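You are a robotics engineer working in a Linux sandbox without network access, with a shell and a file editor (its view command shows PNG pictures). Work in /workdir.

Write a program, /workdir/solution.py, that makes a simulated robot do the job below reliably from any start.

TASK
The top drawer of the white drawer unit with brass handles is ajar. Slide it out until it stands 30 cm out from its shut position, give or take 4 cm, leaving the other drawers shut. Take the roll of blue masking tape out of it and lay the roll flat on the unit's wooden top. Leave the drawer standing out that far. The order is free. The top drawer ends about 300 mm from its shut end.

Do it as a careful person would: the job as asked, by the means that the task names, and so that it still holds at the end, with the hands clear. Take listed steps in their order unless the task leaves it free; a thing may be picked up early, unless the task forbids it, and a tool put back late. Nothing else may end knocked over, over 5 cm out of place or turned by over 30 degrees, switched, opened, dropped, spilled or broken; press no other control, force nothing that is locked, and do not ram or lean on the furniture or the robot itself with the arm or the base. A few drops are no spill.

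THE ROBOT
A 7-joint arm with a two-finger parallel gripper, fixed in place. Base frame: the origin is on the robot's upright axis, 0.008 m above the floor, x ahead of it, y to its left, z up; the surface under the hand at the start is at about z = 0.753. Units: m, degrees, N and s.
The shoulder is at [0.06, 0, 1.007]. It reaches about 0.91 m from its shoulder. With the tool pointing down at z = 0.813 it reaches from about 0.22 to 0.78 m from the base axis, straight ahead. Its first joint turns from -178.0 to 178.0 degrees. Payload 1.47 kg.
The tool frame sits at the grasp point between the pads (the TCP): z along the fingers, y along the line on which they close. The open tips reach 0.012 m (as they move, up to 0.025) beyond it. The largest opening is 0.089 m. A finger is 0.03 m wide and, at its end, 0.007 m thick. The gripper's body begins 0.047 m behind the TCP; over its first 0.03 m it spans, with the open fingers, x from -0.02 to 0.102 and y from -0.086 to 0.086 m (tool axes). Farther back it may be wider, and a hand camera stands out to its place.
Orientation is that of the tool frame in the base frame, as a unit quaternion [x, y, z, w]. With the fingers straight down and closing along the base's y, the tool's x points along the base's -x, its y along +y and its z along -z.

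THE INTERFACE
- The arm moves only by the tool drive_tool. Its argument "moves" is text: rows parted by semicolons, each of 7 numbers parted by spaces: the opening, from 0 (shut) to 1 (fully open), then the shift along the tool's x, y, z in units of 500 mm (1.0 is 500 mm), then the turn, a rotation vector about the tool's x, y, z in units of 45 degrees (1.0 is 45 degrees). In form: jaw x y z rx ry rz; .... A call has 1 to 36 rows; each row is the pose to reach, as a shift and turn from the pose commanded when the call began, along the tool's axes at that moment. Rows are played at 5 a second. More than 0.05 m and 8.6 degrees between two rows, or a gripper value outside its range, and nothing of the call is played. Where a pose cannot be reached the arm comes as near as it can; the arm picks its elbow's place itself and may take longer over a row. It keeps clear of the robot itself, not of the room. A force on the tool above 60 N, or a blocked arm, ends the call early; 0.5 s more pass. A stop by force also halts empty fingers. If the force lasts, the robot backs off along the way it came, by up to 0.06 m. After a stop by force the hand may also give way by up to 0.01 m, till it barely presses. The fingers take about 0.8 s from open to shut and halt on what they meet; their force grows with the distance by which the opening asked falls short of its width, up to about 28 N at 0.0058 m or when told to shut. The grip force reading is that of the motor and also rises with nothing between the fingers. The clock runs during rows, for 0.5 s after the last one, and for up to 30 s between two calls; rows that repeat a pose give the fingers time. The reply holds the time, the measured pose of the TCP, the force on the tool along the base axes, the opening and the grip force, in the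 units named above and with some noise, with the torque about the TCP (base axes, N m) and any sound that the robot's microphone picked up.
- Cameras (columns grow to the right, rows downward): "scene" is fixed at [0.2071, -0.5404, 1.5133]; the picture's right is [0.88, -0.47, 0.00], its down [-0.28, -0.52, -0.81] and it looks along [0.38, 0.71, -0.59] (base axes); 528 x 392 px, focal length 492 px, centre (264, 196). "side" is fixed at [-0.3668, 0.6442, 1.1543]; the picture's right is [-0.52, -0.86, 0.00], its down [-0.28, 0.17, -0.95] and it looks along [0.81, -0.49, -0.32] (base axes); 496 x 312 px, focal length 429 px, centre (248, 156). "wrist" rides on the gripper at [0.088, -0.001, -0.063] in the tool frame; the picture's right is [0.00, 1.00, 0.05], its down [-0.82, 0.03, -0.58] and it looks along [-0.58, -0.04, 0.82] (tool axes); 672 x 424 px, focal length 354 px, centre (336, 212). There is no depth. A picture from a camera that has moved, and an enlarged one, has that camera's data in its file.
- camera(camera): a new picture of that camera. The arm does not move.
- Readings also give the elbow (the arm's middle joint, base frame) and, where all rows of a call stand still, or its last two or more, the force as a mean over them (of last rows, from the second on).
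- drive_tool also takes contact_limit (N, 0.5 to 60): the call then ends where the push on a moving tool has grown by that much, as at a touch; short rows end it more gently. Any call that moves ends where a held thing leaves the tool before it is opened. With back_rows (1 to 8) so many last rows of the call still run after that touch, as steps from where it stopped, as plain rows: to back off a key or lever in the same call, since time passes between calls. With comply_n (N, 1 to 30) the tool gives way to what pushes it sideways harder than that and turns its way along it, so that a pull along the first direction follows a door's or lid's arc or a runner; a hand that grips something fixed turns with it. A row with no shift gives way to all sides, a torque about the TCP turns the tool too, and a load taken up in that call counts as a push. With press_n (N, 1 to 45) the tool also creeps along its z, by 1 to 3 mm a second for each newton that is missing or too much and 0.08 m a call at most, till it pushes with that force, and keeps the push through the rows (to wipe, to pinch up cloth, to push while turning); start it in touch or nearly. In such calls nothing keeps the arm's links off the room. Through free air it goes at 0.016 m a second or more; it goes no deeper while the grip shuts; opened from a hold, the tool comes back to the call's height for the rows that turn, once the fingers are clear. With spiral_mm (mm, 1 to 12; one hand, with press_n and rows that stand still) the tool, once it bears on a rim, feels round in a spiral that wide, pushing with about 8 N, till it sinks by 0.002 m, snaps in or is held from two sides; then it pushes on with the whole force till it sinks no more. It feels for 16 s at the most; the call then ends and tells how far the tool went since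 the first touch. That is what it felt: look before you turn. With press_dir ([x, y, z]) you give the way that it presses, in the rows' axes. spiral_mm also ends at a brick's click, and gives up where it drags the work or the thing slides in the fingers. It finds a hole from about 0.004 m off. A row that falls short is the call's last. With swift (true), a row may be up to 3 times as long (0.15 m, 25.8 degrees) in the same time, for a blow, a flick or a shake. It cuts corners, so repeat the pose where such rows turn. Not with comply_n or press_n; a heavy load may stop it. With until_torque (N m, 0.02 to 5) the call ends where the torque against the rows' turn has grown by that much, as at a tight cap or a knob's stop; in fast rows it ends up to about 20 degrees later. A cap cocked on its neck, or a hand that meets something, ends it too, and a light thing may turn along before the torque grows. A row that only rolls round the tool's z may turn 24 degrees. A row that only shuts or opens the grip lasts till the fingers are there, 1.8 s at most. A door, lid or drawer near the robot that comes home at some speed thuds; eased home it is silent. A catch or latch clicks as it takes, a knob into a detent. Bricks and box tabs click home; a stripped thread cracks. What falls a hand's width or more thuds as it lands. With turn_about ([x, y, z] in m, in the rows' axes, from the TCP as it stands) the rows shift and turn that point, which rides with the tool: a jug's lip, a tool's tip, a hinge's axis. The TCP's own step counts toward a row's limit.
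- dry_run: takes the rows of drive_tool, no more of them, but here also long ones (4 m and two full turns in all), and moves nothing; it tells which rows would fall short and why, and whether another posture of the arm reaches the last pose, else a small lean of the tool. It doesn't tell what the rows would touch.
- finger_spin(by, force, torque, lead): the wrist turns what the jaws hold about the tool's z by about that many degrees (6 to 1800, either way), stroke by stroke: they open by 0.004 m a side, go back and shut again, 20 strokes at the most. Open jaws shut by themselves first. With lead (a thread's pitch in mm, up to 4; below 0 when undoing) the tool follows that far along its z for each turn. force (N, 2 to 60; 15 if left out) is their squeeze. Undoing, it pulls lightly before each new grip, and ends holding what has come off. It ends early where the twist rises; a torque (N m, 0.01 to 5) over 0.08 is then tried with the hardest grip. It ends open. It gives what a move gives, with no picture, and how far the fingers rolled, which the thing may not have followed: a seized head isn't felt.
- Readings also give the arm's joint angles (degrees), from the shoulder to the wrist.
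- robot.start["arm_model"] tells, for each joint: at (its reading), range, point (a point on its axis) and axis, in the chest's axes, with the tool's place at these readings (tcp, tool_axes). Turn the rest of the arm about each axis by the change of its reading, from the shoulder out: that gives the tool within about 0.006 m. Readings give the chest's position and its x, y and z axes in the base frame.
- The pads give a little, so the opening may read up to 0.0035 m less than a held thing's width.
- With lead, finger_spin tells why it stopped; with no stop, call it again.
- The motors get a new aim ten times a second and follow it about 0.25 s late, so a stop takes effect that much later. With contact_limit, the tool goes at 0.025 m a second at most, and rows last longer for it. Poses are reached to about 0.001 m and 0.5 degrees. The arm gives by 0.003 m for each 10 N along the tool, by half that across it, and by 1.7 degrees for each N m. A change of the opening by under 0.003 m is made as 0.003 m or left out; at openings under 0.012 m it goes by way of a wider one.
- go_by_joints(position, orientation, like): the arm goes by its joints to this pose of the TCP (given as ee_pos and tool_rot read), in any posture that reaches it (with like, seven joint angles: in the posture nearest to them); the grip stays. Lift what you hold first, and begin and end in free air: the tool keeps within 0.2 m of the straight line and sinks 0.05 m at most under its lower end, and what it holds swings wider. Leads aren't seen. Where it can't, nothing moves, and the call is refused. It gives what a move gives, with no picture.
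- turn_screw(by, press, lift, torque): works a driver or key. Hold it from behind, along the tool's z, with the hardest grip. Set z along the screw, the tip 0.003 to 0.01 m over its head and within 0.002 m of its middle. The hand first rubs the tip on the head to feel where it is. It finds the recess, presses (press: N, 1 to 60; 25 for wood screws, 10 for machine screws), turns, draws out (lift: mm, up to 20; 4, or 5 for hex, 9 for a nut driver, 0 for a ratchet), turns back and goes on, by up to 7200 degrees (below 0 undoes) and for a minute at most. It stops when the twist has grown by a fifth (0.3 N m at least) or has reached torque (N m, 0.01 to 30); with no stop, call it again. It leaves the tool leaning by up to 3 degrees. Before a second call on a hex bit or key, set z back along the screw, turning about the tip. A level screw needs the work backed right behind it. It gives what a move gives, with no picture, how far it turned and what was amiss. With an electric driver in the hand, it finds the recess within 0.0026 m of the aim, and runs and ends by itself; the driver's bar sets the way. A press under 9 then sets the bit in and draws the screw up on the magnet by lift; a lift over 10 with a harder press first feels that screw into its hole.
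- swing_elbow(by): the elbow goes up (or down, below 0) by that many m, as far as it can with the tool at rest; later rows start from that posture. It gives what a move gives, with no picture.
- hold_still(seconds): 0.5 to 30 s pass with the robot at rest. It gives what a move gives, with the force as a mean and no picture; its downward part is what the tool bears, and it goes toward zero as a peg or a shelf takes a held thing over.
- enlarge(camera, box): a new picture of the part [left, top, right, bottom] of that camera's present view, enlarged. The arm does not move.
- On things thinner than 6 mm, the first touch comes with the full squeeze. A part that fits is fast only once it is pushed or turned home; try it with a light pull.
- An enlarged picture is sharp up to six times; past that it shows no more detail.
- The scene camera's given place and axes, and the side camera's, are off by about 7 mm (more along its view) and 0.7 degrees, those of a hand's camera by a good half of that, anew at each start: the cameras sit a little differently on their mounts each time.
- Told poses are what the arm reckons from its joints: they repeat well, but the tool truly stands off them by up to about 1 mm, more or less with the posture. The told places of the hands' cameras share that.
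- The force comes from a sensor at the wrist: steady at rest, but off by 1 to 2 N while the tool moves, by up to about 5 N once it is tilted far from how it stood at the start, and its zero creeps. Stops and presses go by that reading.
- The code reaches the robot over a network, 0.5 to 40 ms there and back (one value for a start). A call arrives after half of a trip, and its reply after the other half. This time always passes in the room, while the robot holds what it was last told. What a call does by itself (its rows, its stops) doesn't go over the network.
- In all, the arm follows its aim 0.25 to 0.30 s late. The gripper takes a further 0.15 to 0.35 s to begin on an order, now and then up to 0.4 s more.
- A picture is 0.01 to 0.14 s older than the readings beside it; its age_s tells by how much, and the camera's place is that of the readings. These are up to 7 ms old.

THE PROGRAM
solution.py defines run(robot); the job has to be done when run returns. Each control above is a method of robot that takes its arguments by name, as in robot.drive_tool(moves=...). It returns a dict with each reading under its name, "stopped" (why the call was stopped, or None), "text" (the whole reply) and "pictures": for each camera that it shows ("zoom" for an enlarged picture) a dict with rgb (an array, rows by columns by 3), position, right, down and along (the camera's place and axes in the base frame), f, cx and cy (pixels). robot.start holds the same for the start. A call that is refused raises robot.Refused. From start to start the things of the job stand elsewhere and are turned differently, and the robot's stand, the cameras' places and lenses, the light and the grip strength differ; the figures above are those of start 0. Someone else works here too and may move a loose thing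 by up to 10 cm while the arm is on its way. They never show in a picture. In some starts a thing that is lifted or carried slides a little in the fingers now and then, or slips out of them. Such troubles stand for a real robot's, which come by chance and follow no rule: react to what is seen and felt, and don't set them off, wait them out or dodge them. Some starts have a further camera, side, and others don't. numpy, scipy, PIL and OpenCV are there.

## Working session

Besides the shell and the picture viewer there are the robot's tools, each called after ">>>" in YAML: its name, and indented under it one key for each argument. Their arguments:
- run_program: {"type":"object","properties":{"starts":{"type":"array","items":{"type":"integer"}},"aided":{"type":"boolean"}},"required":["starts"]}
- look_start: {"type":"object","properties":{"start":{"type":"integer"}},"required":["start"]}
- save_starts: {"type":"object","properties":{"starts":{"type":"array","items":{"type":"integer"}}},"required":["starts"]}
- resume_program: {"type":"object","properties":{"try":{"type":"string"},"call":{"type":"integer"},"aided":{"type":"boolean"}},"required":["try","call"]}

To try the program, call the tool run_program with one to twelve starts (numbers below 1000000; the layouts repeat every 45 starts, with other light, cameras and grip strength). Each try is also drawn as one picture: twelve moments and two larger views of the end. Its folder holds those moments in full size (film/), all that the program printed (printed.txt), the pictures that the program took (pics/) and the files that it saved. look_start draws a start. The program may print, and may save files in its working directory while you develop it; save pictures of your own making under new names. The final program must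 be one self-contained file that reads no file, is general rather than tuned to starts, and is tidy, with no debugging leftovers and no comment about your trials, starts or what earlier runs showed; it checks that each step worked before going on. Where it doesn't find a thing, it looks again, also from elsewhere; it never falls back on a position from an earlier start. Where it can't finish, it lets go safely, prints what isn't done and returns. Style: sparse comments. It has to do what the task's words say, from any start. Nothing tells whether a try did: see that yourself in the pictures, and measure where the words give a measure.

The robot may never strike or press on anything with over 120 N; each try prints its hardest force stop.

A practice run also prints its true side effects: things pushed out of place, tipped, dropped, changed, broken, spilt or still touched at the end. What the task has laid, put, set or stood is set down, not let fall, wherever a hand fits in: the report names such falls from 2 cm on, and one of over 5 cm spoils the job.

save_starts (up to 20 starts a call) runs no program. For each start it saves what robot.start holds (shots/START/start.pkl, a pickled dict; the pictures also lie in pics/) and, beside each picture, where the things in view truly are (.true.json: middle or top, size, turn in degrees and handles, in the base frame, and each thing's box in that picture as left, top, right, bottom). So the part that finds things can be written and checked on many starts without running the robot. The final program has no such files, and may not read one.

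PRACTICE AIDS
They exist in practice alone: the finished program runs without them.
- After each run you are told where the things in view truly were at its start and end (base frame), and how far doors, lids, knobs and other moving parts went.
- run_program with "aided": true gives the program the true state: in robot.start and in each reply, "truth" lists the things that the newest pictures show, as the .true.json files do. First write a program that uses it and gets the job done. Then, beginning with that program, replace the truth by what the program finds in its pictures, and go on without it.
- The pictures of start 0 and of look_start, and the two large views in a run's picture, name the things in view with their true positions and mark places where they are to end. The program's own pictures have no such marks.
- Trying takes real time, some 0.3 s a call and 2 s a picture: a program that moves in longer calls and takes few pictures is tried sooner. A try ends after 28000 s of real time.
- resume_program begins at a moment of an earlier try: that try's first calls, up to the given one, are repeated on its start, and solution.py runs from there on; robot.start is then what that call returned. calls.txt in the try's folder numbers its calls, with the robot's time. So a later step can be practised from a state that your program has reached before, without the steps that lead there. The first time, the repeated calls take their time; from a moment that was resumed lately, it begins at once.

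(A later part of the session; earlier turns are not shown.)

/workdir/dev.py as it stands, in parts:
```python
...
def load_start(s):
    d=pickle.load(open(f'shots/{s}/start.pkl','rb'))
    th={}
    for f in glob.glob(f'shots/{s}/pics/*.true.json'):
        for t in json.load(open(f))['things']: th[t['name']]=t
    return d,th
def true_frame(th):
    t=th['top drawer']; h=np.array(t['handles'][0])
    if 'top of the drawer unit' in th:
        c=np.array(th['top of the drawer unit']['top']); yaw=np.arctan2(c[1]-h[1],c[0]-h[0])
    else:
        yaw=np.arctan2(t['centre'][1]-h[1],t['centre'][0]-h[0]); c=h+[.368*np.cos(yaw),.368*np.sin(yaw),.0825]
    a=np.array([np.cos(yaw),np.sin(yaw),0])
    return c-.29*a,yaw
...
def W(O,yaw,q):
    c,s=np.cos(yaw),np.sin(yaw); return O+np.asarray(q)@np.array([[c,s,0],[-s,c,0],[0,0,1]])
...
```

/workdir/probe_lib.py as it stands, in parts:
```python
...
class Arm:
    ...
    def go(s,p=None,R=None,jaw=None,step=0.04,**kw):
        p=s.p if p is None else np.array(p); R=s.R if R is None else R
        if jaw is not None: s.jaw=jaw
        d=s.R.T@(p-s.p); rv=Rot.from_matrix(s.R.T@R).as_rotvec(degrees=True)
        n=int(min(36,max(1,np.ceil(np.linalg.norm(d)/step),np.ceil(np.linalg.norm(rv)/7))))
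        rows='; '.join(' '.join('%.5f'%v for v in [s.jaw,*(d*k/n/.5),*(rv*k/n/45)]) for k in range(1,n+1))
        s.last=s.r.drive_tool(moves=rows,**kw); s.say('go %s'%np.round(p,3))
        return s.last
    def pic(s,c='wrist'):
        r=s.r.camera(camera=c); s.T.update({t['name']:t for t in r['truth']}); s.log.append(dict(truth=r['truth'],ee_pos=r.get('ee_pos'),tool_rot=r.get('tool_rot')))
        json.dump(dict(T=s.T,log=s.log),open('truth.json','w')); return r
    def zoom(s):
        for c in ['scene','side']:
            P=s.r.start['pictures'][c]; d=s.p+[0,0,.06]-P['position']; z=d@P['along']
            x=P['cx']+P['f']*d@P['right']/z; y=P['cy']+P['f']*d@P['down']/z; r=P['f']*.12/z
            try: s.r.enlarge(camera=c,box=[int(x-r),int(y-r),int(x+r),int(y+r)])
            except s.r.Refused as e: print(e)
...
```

```bash
cd /workdir && ls runs shots/0 shots/0/pics && cat shots/0/pics/*wrist.true.json | head -c 5000; cat t2.py t8.py
```

```text
runs:
003_start6
004_start6
005_start1
005_start6
006_start6
007_start6
008_start45
008_start48
008_start49
008_start50
008_start52
008_start54
008_start55
008_start62
009_start0
009_start3
009_start9
010_start53
010_start56
010_start57
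010_start58
010_start59
010_start61
010_start63
010_start64
010_start65
011_start3
012_start3
013_start3
013_start48
013_start93

shots/0:
pics
start.pkl

shots/0/pics:
000_scene.json
000_scene.png
000_scene.true.json
000_side.json
000_side.png
000_side.true.json
000_wrist.json
000_wrist.png
000_wrist.true.json
{"time_s": 0.0, "things": [{"name": "top drawer", "centre": [0.67, 0.253, 0.677], "handles": [[0.436, 0.276, 0.688]], "moves": "slides", "axis": [-1.0, 0.1, 0.0], "now": 0.06, "shut_open": [0.0, 0.475], "box": [456, 30, 672, 132]}, {"name": "top of the drawer unit", "top": [0.802, 0.239, 0.771], "size": [0.44, 0.54], "yaw": -96.0}, {"name": "turntable switch", "centre": [0.52, -0.15, 0.772], "handles": [[0.516, -0.149, 0.764]], "moves": "turns", "axis": [-0.1, -1.0, 0.0], "pivot": [0.52, -0.15, 0.771], "now": -7.0, "shut_open": [-7.0, 7.0], "box": [268, 132, 285, 148]}, {"name": "turntable platter", "centre": [0.627, -0.16, 0.787], "moves": "turns", "axis": [0.0, 0.0, 1.0], "pivot": [0.627, -0.16, 0.787], "now": 0.0, "shut_open": [0.0, 360.0], "box": [185, 152, 361, 294]}, {"name": "display turntable", "centre": [0.623, -0.16, 0.767], "size": [0.192, 0.2, 0.03], "yaw": -96.0, "tilt": 0, "foot_top_z": [0.752, 0.782], "box": [216, 137, 356, 206]}, {"name": "kitchen scale tare button", "centre": [0.599, 0.16, 0.79], "handles": [[0.599, 0.16, 0.791]], "moves": "slides", "axis": [0.0, 0.0, -1.0], "now": -0.0, "shut_open": [0.0, 0.002], "box": [559, 214, 579, 228]}, {"name": "left turret hatch", "centre": [0.645, -0.372, 0.821], "handles": [[0.652, -0.377, 0.821]], "moves": "turns", "axis": [-0.55, -0.83, 0.0], "pivot": [0.637, -0.367, 0.82], "now": -0.0, "shut_open": [0.0, 110.0], "box": [74, 253, 92, 265]}, {"name": "right turret hatch", "centre": [0.628, -0.399, 0.821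], "handles": [[0.635, -0.403, 0.821]], "moves": "turns", "axis": [-0.55, -0.83, 0.0], "pivot": [0.62, -0.393, 0.82], "now": -0.0, "shut_open": [0.0, 110.0], "box": [44, 240, 62, 253]}, {"name": "tank turret", "centre": [0.64, -0.387, 0.81], "handles": [[0.601, -0.362, 0.812]], "moves": "turns", "axis": [0.0, 0.0, 1.0], "pivot": [0.645, -0.391, 0.797], "now": -0.0, "shut_open": [0.0, 90.0], "box": [35, 206, 111, 283]}, {"name": "model tank", "centre": [0.64, -0.388, 0.774], "size": [0.2, 0.097, 0.043], "yaw": -34.0, "tilt": 0, "foot_top_z": [0.752, 0.795], "box": [30, 145, 157, 295]}, {"name": "kitchen scale", "centre": [0.694, 0.196, 0.779], "size": [0.17, 0.22, 0.018], "yaw": -102.0, "tilt": 0, "foot_top_z": [0.77, 0.788], "box": [469, 198, 672, 342]}, {"name": "UV key", "centre": [0.813, -0.199, 0.792], "handles": [[0.811, -0.198, 0.792]], "moves": "slides", "axis": [1.0, -0.1, 0.0], "now": -0.0, "shut_open": [0.0, 0.002], "box": [254, 329, 266, 341]}]}from dev import *
import sys
r=sys.argv[1]
fs=sorted(glob.glob(f'runs/{r}/pics/*_wrist.png'))[1:]
sheet([loadpic(f)['rgb'] for f in fs],int(sys.argv[2]) if len(sys.argv)>2 else 2,'pics/w.png',[os.path.basename(f) for f in fs])
fs=sorted(glob.glob(f'runs/{r}/pics/*_zoom.png'))
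if fs: sheet([loadpic(f)['rgb'] for f in fs],2,'pics/z.png',[os.path.basename(f) for f in fs])
from dev import *
import sys
fs=sorted(glob.glob(f'runs/{sys.argv[1]}/pics/*_wrist.png'))[int(sys.argv[2]):int(sys.argv[3])]
sheet([cv2.resize(loadpic(f)['rgb'],(448,283),interpolation=cv2.INTER_AREA) for f in fs],3,'pics/w.png',[os.path.basename(f) for f in fs])
```

View /workdir/start0/pics/000_scene.png

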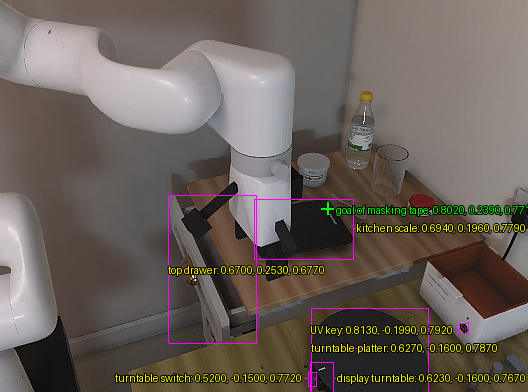

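```bash
cd /workdir && python t8.py 008_start48 1 10 && cp pics/w.png pics/w1.png && python t8.py 010_start64 1 10 && ls runs/009_start3 runs/009_start3/pics
```

```text
runs/009_start3:
calls.txt
film
film.png
log.txt
pics
printed.txt
solution.py
truth.json

runs/009_start3/pics:
000_scene.json
000_scene.png
000_side.json
000_side.png
000_wrist.json
000_wrist.png
014_wrist.json
014_wrist.png
016_wrist.json
016_wrist.png
017_scene.json
017_scene.png
018_side.json
018_side.png
```

View /workdir/pics/w1.png

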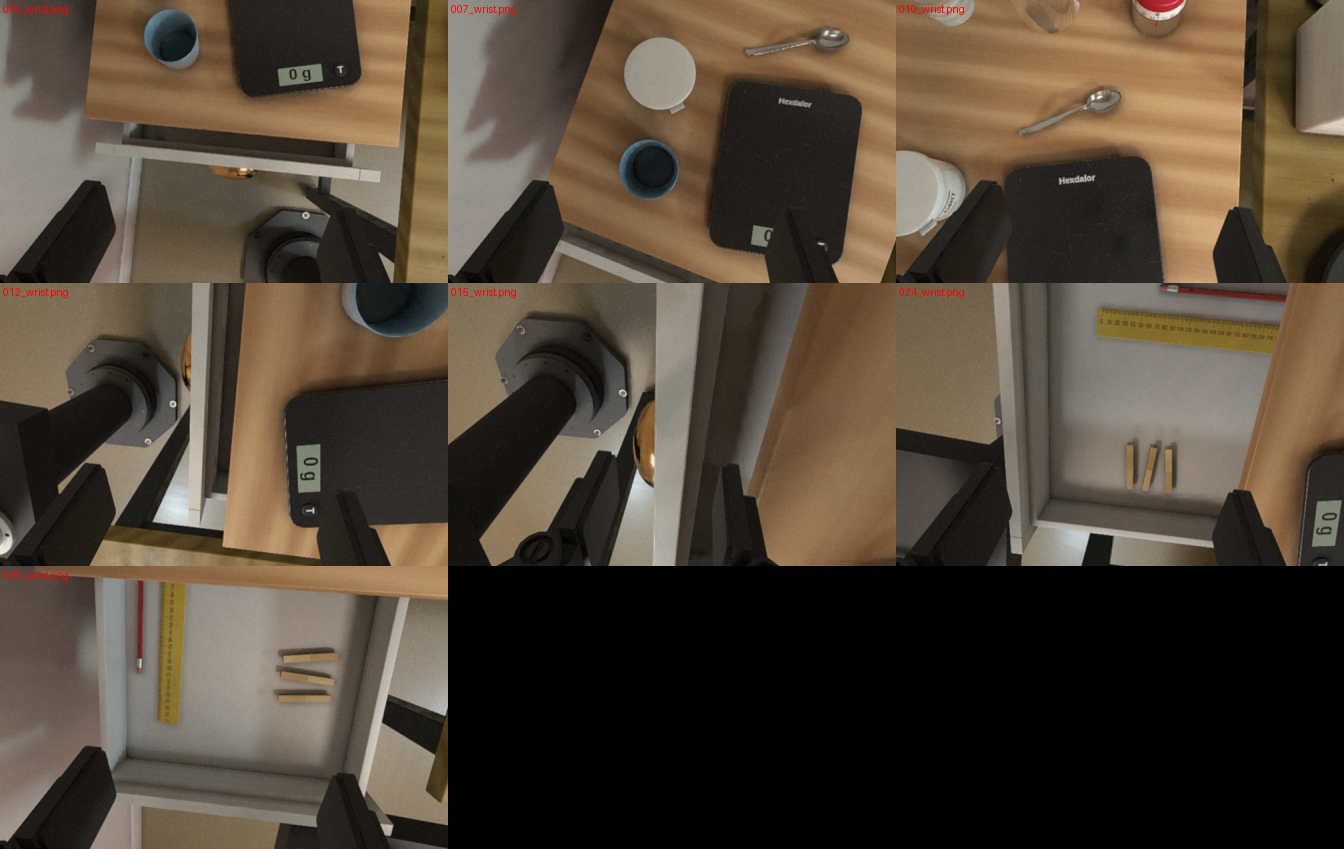

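View /workdir/pics/w.png

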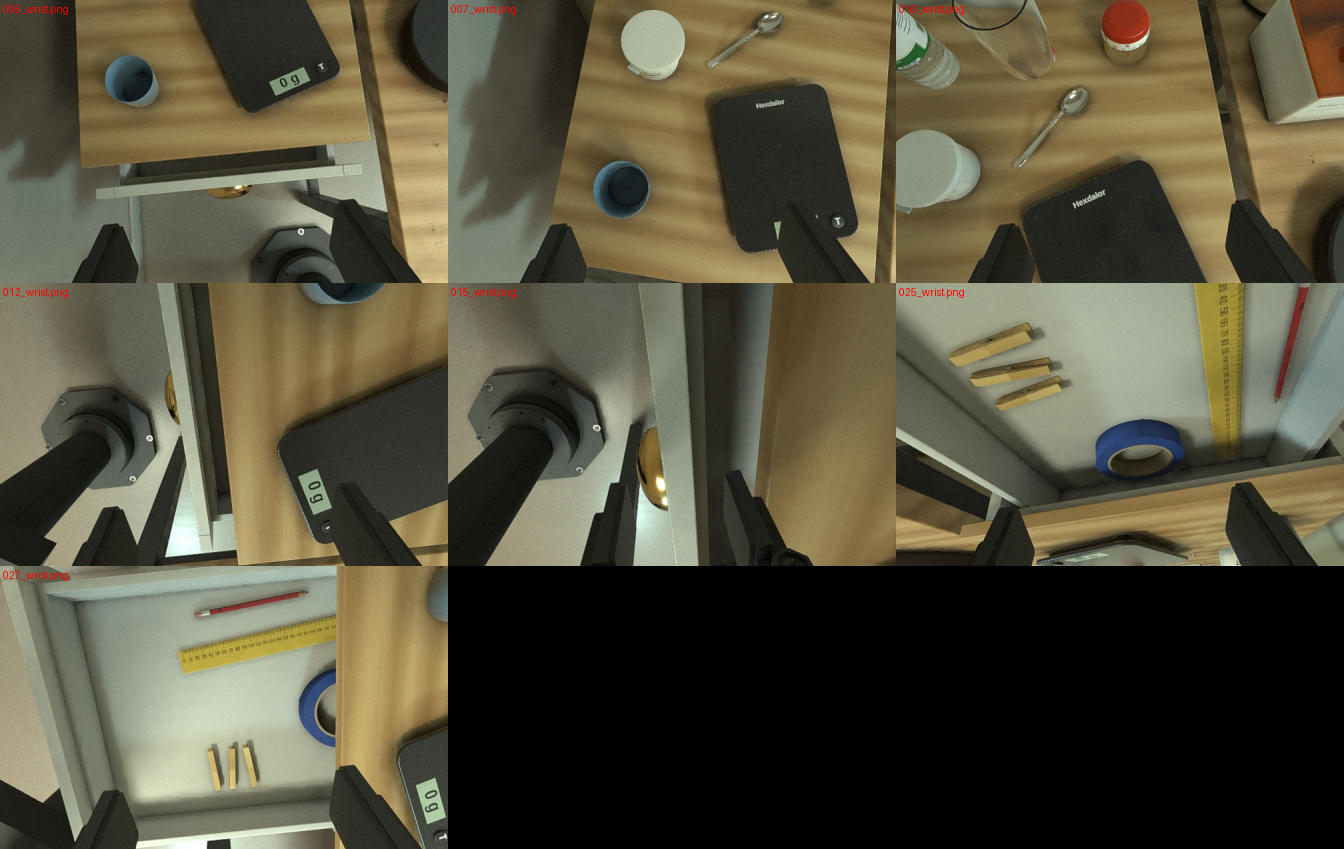

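```bash
cd /workdir && python -c "
from dev import *
d,th=load_start(3)
print(d['arm_model'])
print({k:v for k,v in d.items() if k not in('pictures','arm_model','text')})
"; cat runs/013_start3/printed.txt | cut -c1-230 | head -30
```

```text
{'at': [80.51, -15.76, 0.05, 127.87, -0.02, 67.76, -99.54], 'range': [[-175.0, 175.0], [-116.0, 118.0], [-175.0, 175.0], [-3.0, 181.0], [-175.0, 175.0], [-95.0, 178.0], [-175.0, 175.0]], 'point': [[0.06, 0.0, 0.0], [0.06, 0.0, 0.0], [0.0469, -0.0785, 0.282], [0.0552, -0.0287, 0.2962], [0.112, 0.3131, 0.2392], [0.112, 0.3131, 0.2392], [0.1246, 0.3883, 0.1423]], 'axis': [[0.0, 0.0, 1.0], [-0.9863, 0.1649, 0.0], [-0.0448, -0.2679, 0.9624], [-0.9864, 0.1641, -0.0002], [0.1521, 0.9139, -0.3763], [-0.9865, 0.1639, -0.0006], [0.0009, 0.0022, -1.0]], 'slides': [False, False, False, False, False, False, False], 'tcp': [0.1247, 0.3886, -0.0075], 'tool_axes': [[-1.0, -0.0019, -0.0009], [-0.0019, 1.0, 0.0022], [0.0009, 0.0022, -1.0]]}
{'stopped': None, 'clock': 0.0, 'ee_pos': [0.1246, 0.3887, 0.9996], 'tool_rot': [-0.001, 1.0, 0.001, 0.001], 'force': [0.0, 0.0, 0.0], 'torque': [0.0, 0.0, 0.0], 'grip_width': 0.0888, 'finger_force': 0.1, 'joint angles': [80.5, -15.8, 0.0, 127.9, 0.0, 67.8, -99.5], 'elbow': [0.0552, -0.029, 1.3031], 'chest position': [-0.0001, 0.0001, 1.0068], 'chest axes': [[1.0, 0.0004, 0.0], [-0.0004, 1.0, 0.0], [0.0, 0.0, 1.0]]}
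closed 34.3 [-0.1703  0.1083 -0.08  ] [-0.3, 0.8, 3.8] [-0.07, 0.0, 0.01] 0.0361 None inhand [0.14  0.    0.024] 0 tape [ 0.1395 -0.0146 -0.093 ]
lift 35.9 [-0.1715  0.1077 -0.0623] [-0.4, -0.1, -0.3] [0.01, -0.02, -0.01] 0.0361 None inhand [0.141 0.    0.023] 0 tape [ 0.1395 -0.0146 -0.093 ]
held 40.5 [-0.1711  0.1082 -0.0623] [0.0, 0.1, -0.1] [-0.01, 0.02, 0.0] 0.0361 None inhand [ 0.14  -0.     0.023] 0 tape [ 0.1395 -0.0146 -0.093 ]
tilt 42.3 [-0.1898  0.108  -0.0472] [0.1, 0.2, -0.2] [-0.03, 0.04, 0.01] 0.0361 None inhand [0.141 0.    0.023] 2 tape [ 0.1395 -0.0146 -0.093 ]
tilt 43.9 [-0.2091  0.1082 -0.0349] [-0.1, 0.0, -0.3] [0.0, 0.03, 0.01] 0.0361 None inhand [0.14  0.    0.024] 4 tape [ 0.1395 -0.0146 -0.093 ]
tilt 45.5 [-0.2261  0.1074 -0.0233] [0.0, 0.1, -0.2] [-0.01, 0.03, 0.01] 0.0361 None inhand [0.14  0.001 0.031] 8 tape [ 0.1395 -0.0146 -0.093 ]
tilt 46.9 [-0.2387  0.1082 -0.0101] [-0.2, 0.3, -0.1] [-0.04, 0.01, 0.01] 0.0361 None inhand [0.14  0.    0.031] 10 tape [ 0.1395 -0.0146 -0.093 ]
tilt 48.3 [-0.2361  0.1082  0.0019] [0.0, 0.1, -0.1] [-0.02, 0.03, 0.01] 0.0361 None inhand [0.14  0.    0.031] 13 tape [ 0.1395 -0.0146 -0.093 ]
tilt 50.2 [-0.2342  0.1074  0.0136] [-0.1, 0.1, -0.2] [0.0, 0.03, 0.01] 0.0361 None inhand [0.141 0.    0.031] 15 tape [ 0.1395 -0.0146 -0.093 ]
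side 54.0 [-0.2331 -0.0155  0.0162] [0.1, 0.2, -0.2] [-0.04, 0.04, 0.01] 0.0361 None inhand [0.14  0.001 0.031] 15 tape [ 0.1395 -0.0146 -0.093 ]
in 56.6 [-0.1544 -0.0145  0.0095] [0.1, 0.1, -0.2] [-0.02, 0.04, 0.01] 0.0361 None inhand [0.14  0.    0.031] 13 tape [ 0.1395 -0.0146 -0.093 ]
dip 59.1 [-0.1396 -0.0143  0.0322] [-0.1, 0.0, -0.2] [-0.01, -0.02, 0.01] 0.0048 stopped in row 10: the held thing left the tool; the commanded pose is now the measured one inhand [ 0.147 -0.009  0.093] 0 tape [ 0.1395 -0.0146 -0.
```

```bash
cd /workdir && cat > kin.py <<'EOF'
import numpy as np
from scipy.spatial.transform import Rotation as Rot
from scipy.optimize import least_squares
class Kin:
    def __init__(s,start):
        m=start['arm_model']; s.q0=np.array(m['at']); s.lim=np.array(m['range']); c=np.array(start['chest position'])
        s.pt=np.array(m['point'])+c; s.ax=np.array(m['axis']); s.ax/=np.linalg.norm(s.ax,axis=1)[:,None]; s.tcp=np.array(m['tcp'])+c; s.R0=np.array(m['tool_axes']).T
    def fk(s,q):
        R=np.eye(3); t=np.zeros(3); pts=[]
        Rs=Rot.from_rotvec(s.ax*np.radians(q-s.q0)[:,None]).as_matrix()
        for i in range(7):
            pts.append(R@s.pt[i]+t)
            t=t+R@(s.pt[i]-Rs[i]@s.pt[i]); R=R@Rs[i]
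        return R@s.tcp+t,R@s.R0,np.array(pts)
    def ik(s,p,R,q,sw=0):
        def f(q):
            a,B,P=s.fk(q); d=P[4]-P[0]; n=np.cross([0,0,1],d); n/=np.linalg.norm(n)
            return np.r_[(a-p)*10,Rot.from_matrix(B@R.T).as_rotvec(),((P[3]-P[0])@n-sw)]
        r=least_squares(f,q); return r.x,np.linalg.norm(r.fun)
def down(yaw, tilt=0): return Rot.from_euler('ZY',[yaw,-tilt],degrees=True).as_matrix()@np.diag([1.,-1,-1])
EOF
cat > t10.py <<'EOF'
from dev import *; from kin import *
np.set_printoptions(precision=3,suppress=True,linewidth=200)
for s in (3,0):
    d,th=load_start(s); O,yaw=true_frame(th); K=Kin(d); Y=np.degrees(yaw)
    c,n=np.cos(yaw),np.sin(yaw); M=np.array([[c,n,0],[-n,c,0],[0,0,1]])
    print(s,Y,M@(K.pt[0]-O))
    for y in (0,-.09):
      for az in (-25,0,25):
        for lean in (45,75):
            p=W(O,yaw,[.06,y,-.056])
            for j5 in (-120,):
                q,e=K.ik(p,down(Y+az,lean),np.array([Y+40,0,0,40,j5,40,-j5]))
                print(y,az,lean,np.round(q),round(e,3),'wrist',M@(K.fk(q)[2][4]-O),'elbow',M@(K.fk(q)[2][3]-O))
EOF
python t10.py
```

```text
3 4.362888035522979 [-0.424 -0.305  0.222]
0 -25 45 [ 47.  39.  -0. 111. -80.  42. 136.] 0.0 wrist [-0.085  0.01   0.157] elbow [-0.259 -0.152  0.416]
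0 -25 75 [ 58.  51.  -0. 107. -95.  72. 157.] 0.0 wrist [-0.152  0.067  0.076] elbow [-0.27  -0.095  0.364]
0 0 45 [  41.   35.   -0.  117. -113.   27.  143.] 0.0 wrist [-0.071 -0.045  0.162] elbow [-0.253 -0.179  0.43 ]
0 0 75 [  52.   44.   -0.  123. -129.   66.  170.] 0.0 wrist [-0.159 -0.014  0.08 ] elbow [-0.262 -0.127  0.396]
0 25 45 [  36.   35.   -0.  115. -162.   16.  167.] 0.0 wrist [-0.044 -0.067  0.171] elbow [-0.244 -0.193  0.43 ]
0 25 75 [  41.   41.   -0.  131. -168.   67.  178.] 0.0 wrist [-0.137 -0.095  0.081] elbow [-0.238 -0.169  0.409]
-0.09 -25 45 [ 38.  33.  -0. 123. -94.  37. 144.] 0.0 wrist [-0.078 -0.075  0.162] elbow [-0.256 -0.194  0.44 ]
-0.09 -25 75 [  51.   45.   -0.  121. -104.   71.  166.] 0.0 wrist [-0.147 -0.014  0.079] elbow [-0.256 -0.129  0.392]
-0.09 0 45 [  31.   30.   -0.  126. -132.   26.  155.] 0.0 wrist [-0.066 -0.122  0.167] elbow [-0.253 -0.218  0.449]
-0.09 0 75 [  43.   40.   -0.  135. -140.   71.  176.] 0.0 wrist [-0.159 -0.095  0.081] elbow [-0.246 -0.164  0.414]
-0.09 25 45 [  28.   30.   -0.  124. -182.   20.  181.] 0.0 wrist [-0.05  -0.139  0.172] elbow [-0.248 -0.227  0.449]
-0.09 25 75 [  28.   38.   -0.  140. -182.   73.  180.] 0.0 wrist [-0.138 -0.182  0.081] elbow [-0.221 -0.218  0.421]
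0 -5.7725847600645785 [-0.424 -0.313  0.236]
0 -25 45 [ 38.  42.   0. 109. -80.  42. 137.] 0.0 wrist [-0.084  0.01   0.158] elbow [-0.254 -0.151  0.42 ]
0 -25 75 [ 49.  54.   0. 104. -94.  72. 158.] 0.0 wrist [-0.152  0.067  0.076] elbow [-0.268 -0.095  0.365]
0 0 45 [  31.   38.    0.  115. -114.   28.  145.] 0.0 wrist [-0.071 -0.044  0.162] elbow [-0.247 -0.178  0.435]
0 0 75 [  43.   47.    0.  121. -128.   67.  170.] 0.0 wrist [-0.159 -0.013  0.08 ] elbow [-0.258 -0.125  0.398]
0 25 45 [  27.   38.    0.  114. -161.   17.  167.] 0.0 wrist [-0.044 -0.067  0.171] elbow [-0.238 -0.192  0.435]
0 25 75 [  31.   44.    0.  129. -167.   68.  178.] 0.0 wrist [-0.137 -0.094  0.081] elbow [-0.233 -0.167  0.411]
-0.09 -25 45 [ 29.  35.   0. 121. -94.  38. 145.] 0.0 wrist [-0.076 -0.074  0.163] elbow [-0.249 -0.192  0.445]
-0.09 -25 75 [  41.   48.    0.  119. -104.   71.  166.] 0.0 wrist [-0.146 -0.014  0.079] elbow [-0.252 -0.128  0.394]
-0.09 0 45 [  22.   33.    0.  124. -132.   27.  156.] 0.0 wrist [-0.065 -0.121  0.168] elbow [-0.245 -0.217  0.454]
-0.09 0 75 [  34.   43.    0.  132. -140.   71.  177.] 0.0 wrist [-0.159 -0.094  0.081] elbow [-0.241 -0.162  0.416]
-0.09 25 45 [  19.   33.    0.  123. -181.   21.  180.] 0.0 wrist [-0.05  -0.141  0.172] elbow [-0.24  -0.228  0.454]
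-0.09 25 75 [  19.   41.    0.  138. -181.   74.  180.] 0.0 wrist [-0.138 -0.182  0.081] elbow [-0.213 -0.217  0.423]
```

```bash
cd /workdir && cat > t10.py <<'EOF'
from dev import *; from kin import *
np.set_printoptions(precision=2,suppress=True,linewidth=200)
for s in (3,):
    d,th=load_start(s); O,yaw=true_frame(th); K=Kin(d); Y=np.degrees(yaw)
    c,n=np.cos(yaw),np.sin(yaw); M=np.array([[c,n,0],[-n,c,0],[0,0,1]])
    for y in (0,-.09):
      for az in (-15,10):
        for lean in (72,):
            p=W(O,yaw,[.06,y,-.056]); q=np.array([Y+40,40,0,120,-120,60,160])
            for sw in (-.2,-.1,0,.1,.2):
                q,e=K.ik(p,down(Y+az,lean),q,sw)
                print(y,az,lean,sw,np.round(q),round(e,3),'elbow',M@(K.fk(q)[2][3]-O))
EOF
python t10.py; grep -h "elb" runs/011_start3/printed.txt | cut -c1-200 | head -20; cat runs/009_start3/calls.txt | cut -c1-150
```

```text
0 -15 72 -0.2 [   2.   72.   56.  119. -141.  105.  139.] 0.0 elbow [-0.14 -0.27  0.29]
0 -15 72 -0.1 [  26.   52.   31.  116. -120.   84.  154.] 0.0 elbow [-0.19 -0.18  0.37]
0 -15 72 0 [  55.   46.   -0.  115. -107.   65.  161.] 0.0 elbow [-0.27 -0.11  0.39]
0 -15 72 0.1 [ 84.  53. -32. 114. -93.  45. 164.] 0.0 elbow [-0.35 -0.05  0.36]
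0 -15 72 0.2 [107.  74. -59. 115. -68.  18. 158.] 0.0 elbow [-0.44 -0.01  0.28]
0 10 72 -0.2 [ -12.   65.   51.  131. -166.   83.  135.] 0.0 elbow [-0.14 -0.34  0.32]
0 10 72 -0.1 [  14.   46.   30.  129. -152.   73.  156.] 0.0 elbow [-0.19 -0.24  0.39]
0 10 72 0 [  47.   41.   -0.  127. -144.   62.  172.] 0.0 elbow [-0.26 -0.15  0.41]
0 10 72 0.1 [  80.   48.  -31.  124. -139.   48.  190.] 0.0 elbow [-0.34 -0.07  0.39]
0 10 72 0.2 [ 107.   72.  -56.  119. -140.   27.  219.] 0.0 elbow [-0.44 -0.02  0.29]
-0.09 -15 72 -0.2 [  -9.   64.   52.  132. -145.  100.  144.] 0.0 elbow [-0.15 -0.33  0.32]
-0.09 -15 72 -0.1 [  16.   46.   30.  130. -128.   83.  159.] 0.0 elbow [-0.19 -0.23  0.39]
-0.09 -15 72 0 [  47.   41.   -0.  128. -118.   66.  169.] 0.0 elbow [-0.26 -0.15  0.41]
-0.09 -15 72 0.1 [  78.   47.  -31.  126. -110.   47.  177.] 0.0 elbow [-0.33 -0.08  0.39]
-0.09 -15 72 0.2 [ 102.   68.  -57.  124. -100.   22.  186.] 0.0 elbow [-0.42 -0.02  0.31]
-0.09 10 72 -0.2 [ -26.   60.   49.  140. -176.   79.  137.] 0.0 elbow [-0.17 -0.41  0.34]
-0.09 10 72 -0.1 [   1.   43.   30.  139. -165.   74.  159.] 0.0 elbow [-0.19 -0.29  0.41]
-0.09 10 72 0 [  37.   37.   -0.  138. -157.   67.  178.] 0.0 elbow [-0.24 -0.19  0.43]
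-0.09 10 72 0.1 [  72.   44.  -31.  136. -152.   57.  196.] 0.0 elbow [-0.31 -0.1   0.4 ]
-0.09 10 72 0.2 [  99.   64.  -52.  132. -150.   43.  222.] 0.0 elbow [-0.41 -0.03  0.32]
go [0.3   0.325 0.845] 22.1 [0.3009, 0.3248, 0.8452] F [0.0, 0.0, 0.1] g 0.0888 0.1 [61.8, -4.6, -0.9, 147.7, -44.0, 34.2, -77.2] elb 1.303 None []
go [0.274 0.431 0.845] 27.8 [0.2742, 0.4314, 0.8453] F [-0.1, -0.1, -0.1] g 0.0501 0.1 [69.8, 12.1, -6.4, 123.5, 2.2, 44.9, 58.9] elb 1.283 None []
go [0.274 0.431 0.72 ] 29.3 [0.2742, 0.432, 0.7196] F [0.2, 0.2, 0.1] g 0.0501 0.0 [70.2, 28.8, -6.2, 124.9, 7.1, 27.1, 55.3] elb 1.239 None []
go [0.274 0.431 0.695] 32.1 [0.2745, 0.4325, 0.7036] F [-0.3, -0.8, 1.7] g 0.0501 0.1 [69.7, 31.3, -5.6, 124.4, 7.5, 25.0, 55.0] elb 1.23 stopped in row 11: the force on the tool changed by as much as
go [0.274 0.432 0.705] 32.9 [0.2748, 0.4313, 0.7044] F [0.1, 0.0, 0.0] g 0.0501 0.1 [69.7, 31.0, -5.7, 124.6, 7.4, 25.1, 55.0] elb 1.2311 None []
go [0.275 0.431 0.704] 34.7 [0.2746, 0.4323, 0.7051] F [-0.1, 0.1, 0.0] g 0.0361 27.1 [69.7, 31.0, -5.6, 124.6, 7.5, 25.0, 54.9] elb 1.2311 None []
go [0.275 0.432 0.74 ] 36.3 [0.274, 0.4313, 0.7401] F [-0.1, 0.1, -0.2] g 0.0361 27.5 [70.3, 25.6, -6.5, 125.5, 6.3, 29.5, 55.8] elb 1.2491 None []
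go [0.257 0.43  0.82 ] 38.0 [0.2564, 0.4299, 0.82] F [-0.1, 0.2, -0.3] g 0.0 2.1 [62.4, 18.0, -1.8, 119.0, 16.2, 52.2, 46.9] elb 1.2688 stopped in row 6: the held thing left the tool; the commanded po
go [0.314 0.311 0.815] 40.4 [0.3138, 0.3111, 0.8151] F [-0.1, 0.0, 0.0] g 0.0 20.2 [53.3, 8.8, -6.8, 132.6, 13.6, 49.9, 32.4] elb 1.2891 None []
go [0.33  0.312 0.827] 42.2 [0.3305, 0.3122, 0.8264] F [0.1, 0.0, 0.1] g 0.0 19.9 [49.6, 14.3, -7.4, 122.8, 17.2, 62.1, 26.9] elb 1.2782 None []
go [0.171 0.3   0.827] 49.0 [0.1722, 0.3006, 0.8264] F [0.0, 0.1, 0.1] g 0.0 20.0 [57.3, -4.4, 1.8, 147.1, 22.9, 52.9, 38.1] elb 1.3031 None []
go [0.168 0.3   0.826] 50.0 [0.1684, 0.2994, 0.8259] F [-0.1, 0.1, -0.1] g 0.0 19.7 [58.4, -8.2, 4.3, 151.1, 19.4, 47.3, 43.6] elb 1.3041 None []
go [0.257 0.43  0.82 ] 52.7 [0.2575, 0.43, 0.8199] F [-0.2, 0.2, 0.2] g 0.0 19.9 [60.0, 18.5, 0.5, 118.2, 15.4, 53.0, 47.1] elb 1.2681 None []
go [0.275 0.431 0.724] 54.6 [0.2744, 0.4312, 0.7246] F [0.0, 0.2, 0.1] g 0.0 20.5 [67.8, 27.7, -4.0, 125.3, 4.1, 27.4, 57.7] elb 1.2421 None []
go [0.275 0.431 0.701] 56.8 [0.2744, 0.4315, 0.7076] F [-0.2, -0.4, 1.8] g 0.0 22.0 [67.5, 30.4, -3.6, 124.8, 4.4, 25.1, 57.4] elb 1.2331 stopped in row 8: the force on the tool changed by as much as 
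go [0.274 0.432 0.708] 58.2 [0.2745, 0.4318, 0.7073] F [-0.1, 0.2, 0.1] g 0.0493 0.0 [67.5, 30.5, -3.6, 124.8, 4.4, 25.0, 57.4] elb 1.2331 None []
go [0.274 0.432 0.847] 59.5 [0.2752, 0.4305, 0.8478] F [-0.1, 0.4, 0.4] g 0.0493 0.1 [68.0, 11.5, -4.7, 123.8, 1.4, 44.8, 59.4] elb 1.2839 None []
go [0.318 0.356 0.935] 62.9 [0.318, 0.3564, 0.9342] F [0.0, 0.4, 0.1] g 0.044 0.1 [61.1, -10.6, -10.7, 137.4, 12.9, 42.9, -52.8] elb 1.3041 None []
go [0.528 0.371 0.848] 66.4 [0.5285, 0.3711, 0.8479] F [0.2, 0.2, 0.4] g 0.044 0.1 [66.5, 23.9, -25.6, 119.2, -92.0, 21.1, 126.5] elb 1.256 None []
go [0.543 0.372 0.755] 67.5 [0.5401, 0.375, 0.8178] F [-1.8, 1.3, 0.7] g 0.044 0.1 [65.3, 30.0, -24.8, 115.5, -97.7, 20.9, 134.5] elb 1.2371 stopped in row 3: the force on the tool passed its limit at
1 3.6 s drive_tool
2 4.4 s swing_elbow
3 6.6 s drive_tool
4 7.7 s drive_tool
5 10.2 s drive_tool
6 12.1 s drive_tool
7 16.6 s drive_tool
8 18.5 s drive_tool
9 19.8 s drive_tool
10 21.2 s drive_tool
11 21.2 s camera
12 22.6 s drive_tool
13 22.6 s camera
14 22.6 s camera
15 22.7 s camera
```

```bash
cd /workdir && tail -n +44 runs/013_start3/solution.py; cat runs/013_start3/calls.txt | cut -c1-100 | head -24
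```

```text
    A.say=lambda w:0
    A.go(R=A.R@Rot.from_euler('z',-A.last['joint angles'][6],degrees=True).as_matrix())
    G=down(yaw+90)
    A.go(W(-.046,.06,.12),G,jaw=.5)
    A.go(W(-.046,.06,.03),G,jaw=.5)
    A.go(W(-.046,.06,-.018),G,contact_limit=6)
    r=A.go(jaw=0)
    r=A.go(W(-.286,.06,-.018),G,step=.012)
    A.go(jaw=.5)
    A.go(A.p+[0,0,.08],G)
    A.go(W(-.16,.0,.06),down(yaw+170,-25),jaw=1); A.pic()
    c=U(A.T['masking tape']['centre']); t=A.T['ruler']; m=U(t['centre']); psi=t['yaw']-yaw; L=t['size'][0]
    e=lambda a:np.array([np.cos(np.radians(a)),np.sin(np.radians(a)),0]); Z=np.array([0,0,1.])
    g=m-e(psi)*(L/2-.025); g[2]=-.105; L-=.025
    def st(w):
        l=A.last; A.pic(); t=A.T['ruler']; print(w,l['clock'],U(A.p),l['force'],l['torque'],l['grip_width'],l['stopped'],'inhand',np.round(A.R.T@(t['centre']-A.p),3),t['tilt'],'tape',U(A.T['masking tape']['centre']))
        if l['grip_width']<.03: raise StopIteration
    def pose(tip,a,beta):
        R=down(yaw+a,-beta); return W(*tip)-R@[L,0,.0235],R
    try:
        A.go(W(g[0],g[1],.06),down(yaw+psi),jaw=.56)
        A.go(W(*g+Z*.04))
        A.go(W(*g+Z*.015),contact_limit=3,step=.002)
        home=A.p,A.R
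        A.go(jaw=0); st('closed')
        A.go(A.p+Z*.02,step=.005); st('lift')
        A.last=robot.hold_still(seconds=4); st('held')
        tip=g+e(psi)*L
        for b in (2,4,6,8,10,12): A.go(*pose([max(.06,tip[0]-.01*b),tip[1],-.084+.001*b],psi,b),step=.005); st('tilt')
        A.go(*pose([.06,c[1],-.07],0,12),step=.008); st('side')
        A.go(*pose([c[0],c[1],-.072],0,11),step=.008); st('in')
        A.go(*pose([c[0],c[1],-.096],0,22),step=.003); st('dip')
        A.go(*pose([c[0]-.04,c[1],-.096],0,22),step=.003); st('drag')
        A.go(*pose([-.02,c[1],-.096],0,22),step=.005); st('drag')
        A.go(*pose([-.01,c[1],-.068],0,16),step=.005); st('up')
        A.go(*pose([.06,tip[1],-.07],psi,12),step=.008); st('back')
        A.go(home[0]+Z*.015,home[1],step=.008); st('over')
        A.go(home[0]-Z*.003,home[1],step=.003,contact_limit=3); st('down')
        A.go(jaw=.56); A.go(A.p+Z*.14)
    except StopIteration: pass
1 3.6 s drive_tool
2 6.6 s drive_tool
3 7.7 s drive_tool
4 10.3 s drive_tool
5 12.2 s drive_tool
6 16.8 s drive_tool
7 18.1 s drive_tool
8 19.0 s drive_tool
9 22.1 s drive_tool
10 22.1 s camera
11 27.7 s drive_tool
12 29.8 s drive_tool
13 32.6 s drive_tool
14 34.3 s drive_tool
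15 34.4 s camera
16 35.9 s drive_tool
17 35.9 s camera
18 40.5 s hold_still
19 40.5 s camera
20 42.3 s drive_tool
21 42.4 s camera
22 43.9 s drive_tool
23 44.0 s camera
24 45.5 s drive_tool
```

```bash
cd /workdir && cat > head.py <<'EOF'

def setup(robot,pull=True):
    np.set_printoptions(precision=3,suppress=True,linewidth=200)
    A=Arm(robot); W,yaw=true_frame(A.T); O=W(0,0,0); M=np.array([W(1,0,0)-O,W(0,1,0)-O,[0,0,1]]); U=lambda p:M@(np.array(p)-O)
    A.say=lambda w:0
    def st(w):
        l=A.last; print(w,l['clock'],U(A.p),'F',np.round(M@l['force'],1),'T',np.round(M@l['torque'],2),l['grip_width'],np.round(l['joint angles']).astype(int),'elb',np.round(U(l['elbow']),2),(l['stopped'] or '')[:50],'SHORT' if 'reach' in l['text'] else '')
    if pull:
        A.go(R=A.R@Rot.from_euler('z',-A.last['joint angles'][6],degrees=True).as_matrix())
        A.last=robot.swing_elbow(by=.2)
        G=down(yaw+90)
        A.go(W(-.046,.06,.12),G,jaw=.5)
        A.go(W(-.046,.06,.03),G,jaw=.5)
        A.go(W(-.046,.06,-.018),G,contact_limit=6)
        A.go(jaw=0)
        A.go(W(-.256,.06,-.018),G,step=.012)
        A.go(W(-.38,.06,-.018),G,step=.012,contact_limit=10); st('pulled')
        A.go(jaw=.5)
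        A.go(A.p+[0,0,.1],G)
    return A,W,U,M,yaw,st
EOF
cat probe_lib.py head.py - > solution.py <<'EOF'
def run(robot):
    A,W,U,M,yaw,st=setup(robot)
    az=-10
    A.go(W(-.10,0,.10),down(yaw+az,30),jaw=0); st('30')
    for l in (40,50,55,60,65,70,75):
        A.go(W(-.06,0,.06),down(yaw+az,l)); st(l)
        if U(A.last['elbow'])[2]<.2: return
    A.zoom()
    A.last=robot.hold_still(seconds=2); st('still')
    A.go(W(-.06,0,.0),down(yaw+az,75),contact_limit=4); st('low')
EOF
```

```text
(no output)
```

>>> run_program:
  starts: [3]
  aided: true

```text
start 3: the program ran to its end; ended at 39 s after 22 calls; force stops 0; side effects: none; picture: runs/014_start3/film.png
truly, at the start (base frame, m): top drawer middle [0.616, 0.349, 0.692], slid to 0.06 (shut 0.0, open 0.475); top of the drawer unit top [0.749, 0.359, 0.785], turned -86.0 degrees
truly, at the end (base frame, m): top drawer middle [0.363, 0.329, 0.692], slid to 0.3143 (shut 0.0, open 0.475); masking tape middle [0.586, 0.331, 0.692], turned -80.0 degrees; top of the drawer unit top [0.749, 0.359, 0.785], turned -86.0 degrees; clothes peg's jaw middle [0.384, 0.224, 0.69], turned to -0.0 degrees (shut 0.0, open 14.0); ruler middle [0.408, 0.438, 0.681], turned 3.0 degrees; clothes peg's jaw middle [0.353, 0.221, 0.69], turned to -0.0 degrees (shut 0.0, open 14.0); clothes peg's jaw middle [0.324, 0.219, 0.69], turned to -0.0 degrees (shut 0.0, open 14.0); pencil middle [0.403, 0.487, 0.684], turned 4.0 degrees; weighing cup middle [0.568, 0.443, 0.811], turned -67.0 degrees; kitchen scale tare button middle [0.569, 0.208, 0.804], slid to -0.0 (shut 0.0, open 0.002); kitchen scale middle [0.636, 0.285, 0.794], turned -74.0 degrees; model grit tub middle [0.678, 0.478, 0.813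], turned -39.0 degrees; model grit tub lid middle [0.676, 0.476, 0.84], turned -39.0 degrees; second drawer middle [0.676, 0.353, 0.57], slid to 0.0 (shut 0.0, open 0.475); teaspoon middle [0.797, 0.337, 0.793], turned -60.0 degrees; turntable switch middle [0.539, -0.074, 0.787], turned to -7.0 degrees (shut -7.0, open 7.0)
truly, parts that move: top drawer slides from 0 (shut) to 475 (open) mm: 60 at the start, 60 to 314.5 on the way, 314.3 at the end; kitchen scale tare button slides from 0 (shut) to 2 (open) mm: -0 at the start, -0 to -0 on the way, -0 at the end; clothes peg's jaw turns from 0 (shut) to 14 (open) degrees: -0 at the start, -0 to -0 on the way, -0 at the end; second drawer slides from 0 (shut) to 475 (open) mm: 0 at the start, 0 to 0 on the way, 0 at the end; third drawer slides from 0 (shut) to 475 (open) mm: 0 at the start, 0 to 0 on the way, 0 at the end; turntable switch turns from -7 (shut) to 7 (open) degrees: -7 at the start, -7 to -7 on the way, -7 at the end; clothes peg's jaw turns from 0 (shut) to 14 (open) degrees: -0 at the start, -0 to -0 on the way, -0 at the end; clothes peg's jaw turns from 0 (shut) to 14 (open) degrees: -0 at the start, -0 to -0 on the way, -0 at the end
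pulled 20.6 [-0.3    0.06  -0.018] F [ 1.5 -3.1  0.2] T [ 0.14 -0.03  0.08] 0.0179 [ 71   8   4 147  -2  25 -17] elb [-0.39 -0.22  0.51] stopped in row 5: the force on the tool changed by 
30 26.4 [-0.1  0.   0.1] F [0.  0.1 0.3] T [ 0.    0.   -0.01] 0.0 [ 39  -4  17 142 -46  36  98] elb [-0.41 -0.28  0.52]  
40 27.4 [-0.06   0.001  0.06 ] F [-0.2  0.4  0. ] T [-0.05 -0.04 -0.04] 0.0 [ 38   7  16 138 -73  37 121] elb [-0.36 -0.25  0.51]  
50 28.4 [-0.06 -0.    0.06] F [0.2 0.1 0. ] T [-0.01  0.   -0.01] 0.0 [ 42   8  17 139 -86  46 135] elb [-0.36 -0.24  0.51]  
55 29.1 [-0.06 -0.    0.06] F [0.1 0.2 0. ] T [-0.   -0.02 -0.02] 0.0 [ 44  10  18 139 -90  51 141] elb [-0.36 -0.23  0.5 ]  
60 29.9 [-0.061  0.     0.059] F [-0.4  0.1 -0.2] T [-0.02 -0.07 -0.01] 0.0 [ 46  12  18 140 -94  58 146] elb [-0.35 -0.22  0.5 ]  
65 30.6 [-0.06  -0.     0.061] F [-0.3 -0.2  0.4] T [ 0.01 -0.    0.03] 0.0 [ 51  14  15 139 -96  62 150] elb [-0.35 -0.21  0.49]  
70 31.4 [-0.06 -0.    0.06] F [-0.2  0.2  0.1] T [ 0.01 -0.02  0.  ] 0.0 [ 53  17  15 139 -98  69 154] elb [-0.35 -0.2   0.49]  
75 32.9 [-0.059 -0.001  0.059] F [-0.1  0.1  0.3] T [ 0.    0.01 -0.02] 0.0 [  55   20   15  139 -100   75  157] elb [-0.34 -0.18  0.48]  
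still 35.5 [-0.059 -0.001  0.059] F [-0.1  0.   0.2] T [ 0.01 -0.01  0.  ] 0.0 [  55   20   15  139 -100   75  157] elb [-0.34 -0.18  0.48]  
low 39.2 [-0.061  0.     0.001] F [0.  0.1 0.3] T [ 0.01 -0.   -0.01] 0.0 [  56   31   14  135 -103   79  164] elb [-0.31 -0.14  0.45]
```

```bash
cd /workdir && cat probe_lib.py head.py - > solution.py <<'EOF'
def run(robot):
    robot.start['truth']=list(json.loads(TT).values())
    A,W,U,M,yaw,st=setup(robot,False)
    az=-10
    def pose(x,y,z,l):
        R=down(yaw+az,l); return W(x,y,z)-R@[-.015,0,.025],R
    for l in (75,80,70,65,60,55,45):
        A.go(*pose(-.03,-.012,-.073,l),contact_limit=4); st('pre %d'%l)
        if A.last['stopped']: A.go(A.p+[0,0,.01]); continue
        A.go(*pose(.13,-.012,-.073,l),contact_limit=3,step=.005); st('in')
        print('  corner',U(A.p+A.R@[-.015,0,.025]))
        if l in (75,60): A.zoom(); A.pic()
        A.go(*pose(-.03,-.012,-.073,l))
EOF
python - <<'EOF'
from dev import *
d,th=load_start(3)
open('/workdir/solution.py','a').write('TT=%r\n'%json.dumps({k:th[k] for k in ('top drawer','top of the drawer unit')}))
EOF
```

```text
(no output)
```

>>> resume_program:
  try: "014_start3"
  call: 22
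  aided: true

```text
start 3: the program crashed; ended at 45 s after 2 calls; force stops 0; side effects: the hand isn't clear of drawers drawer4; picture: runs/015_start3/film.png
truly, at the start (base frame, m): top drawer middle [0.616, 0.349, 0.692], slid to 0.06 (shut 0.0, open 0.475); top of the drawer unit top [0.749, 0.359, 0.785], turned -86.0 degrees
truly, at the end (base frame, m): top drawer middle [0.39, 0.331, 0.692], slid to 0.2871 (shut 0.0, open 0.475); top of the drawer unit top [0.749, 0.359, 0.785], turned -86.0 degrees; clothes peg's jaw middle [0.411, 0.226, 0.69], turned to -0.0 degrees (shut 0.0, open 14.0); ruler middle [0.435, 0.44, 0.681], turned 3.0 degrees; clothes peg's jaw middle [0.38, 0.223, 0.69], turned to -0.0 degrees (shut 0.0, open 14.0); clothes peg's jaw middle [0.351, 0.221, 0.69], turned to -0.0 degrees (shut 0.0, open 14.0); pencil middle [0.43, 0.489, 0.684], turned 4.0 degrees; weighing cup middle [0.568, 0.443, 0.811], turned -67.0 degrees; kitchen scale tare button middle [0.569, 0.208, 0.804], slid to -0.0 (shut 0.0, open 0.002); kitchen scale middle [0.636, 0.285, 0.794], turned -74.0 degrees; model grit tub middle [0.678, 0.478, 0.813], turned -39.0 degrees; model grit tub lid middle [0.676, 0.476, 0.84], turned -39.0 degrees; second drawer middle [0.676, 0.353, 0.57], slid to 0.0 (shut 0.0, open 0.475); teaspoon middle [0.797, 0.337, 0.793], turned -60.0 degrees; turntable switch middle [0.539, -0.074, 0.787], turned to -7.0 degrees (shut -7.0, open 7.0); display turntable middle [0.643, -0.065, 0.782], turned -86.0 degrees
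truly, parts that move: top drawer slides from 0 (shut) to 475 (open) mm: 60 at the start, 60 to 314.5 on the way, 287.1 at the end; kitchen scale tare button slides from 0 (shut) to 2 (open) mm: -0 at the start, -0 to -0 on the way, -0 at the end; clothes peg's jaw turns from 0 (shut) to 14 (open) degrees: -0 at the start, -0 to -0 on the way, -0 at the end; second drawer slides from 0 (shut) to 475 (open) mm: 0 at the start, 0 to 0 on the way, 0 at the end; third drawer slides from 0 (shut) to 475 (open) mm: 0 at the start, 0 to 0 on the way, 0 at the end; turntable switch turns from -7 (shut) to 7 (open) degrees: -7 at the start, -7 to -7 on the way, -7 at the end; turntable platter turns from 0 (shut) to 360 (open) degrees: 0 at the start, 0 to 0 on the way, 0 at the end; clothes peg's jaw turns from 0 (shut) to 14 (open) degrees: -0 at the start, -0 to -0 on the way, -0 at the end
pre 75 42.0 [-0.05  -0.007 -0.048] F [-0.1  0.   0.3] T [ 0.01 -0.    0.01] 0.0888 [  56   41   12  131 -107   80  169] elb [-0.29 -0.12  0.41]  
in 44.6 [-0.019 -0.005 -0.036] F [ 0.1 -0.1  0.2] T [ 0.01 -0.02  0.03] 0.0888 [  54   39   10  129 -110   77  167] elb [-0.28 -0.13  0.42] stopped in row 7: the arm was blocked (hand on som 
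  corner [ 0.001 -0.008 -0.057]
Traceback (most recent call last):
  File "solution.py", line 72, in run
    if l in (75,60): A.zoom(); A.pic()
                     ~~~~~~^^
  File "solution.py", line 29, in zoom
    P=s.r.start['pictures'][c]; d=s.p+[0,0,.06]-P['position']; z=d@P['along']
      ~~~~~~~~~~~~~~~~~~~~~^^^
KeyError: 'scene'
```

```bash
cd /workdir && ls runs/015_start3/film runs/014_start3/pics && python - <<'EOF'
from dev import *
fs=sorted(glob.glob('runs/015_start3/film/*.png'))
print([Image.open(f).size for f in fs])
EOF
```

```text
runs/014_start3/pics:
000_scene.json
000_scene.png
000_side.json
000_side.png
000_wrist.json
000_wrist.png
024_zoom.json
024_zoom.png
025_zoom.json
025_zoom.png

runs/015_start3/film:
00_0s.png
01_7s.png
02_7s.png
03_14s.png
04_21s.png
05_26s.png
06_26s.png
07_33s.png
08_39s.png
09_45s.png
10_45s.png
11_45s.png
[(640, 400), (640, 400), (640, 400), (640, 400), (640, 400), (640, 400), (640, 400), (640, 400), (640, 400), (640, 400), (640, 400), (640, 400)]
```

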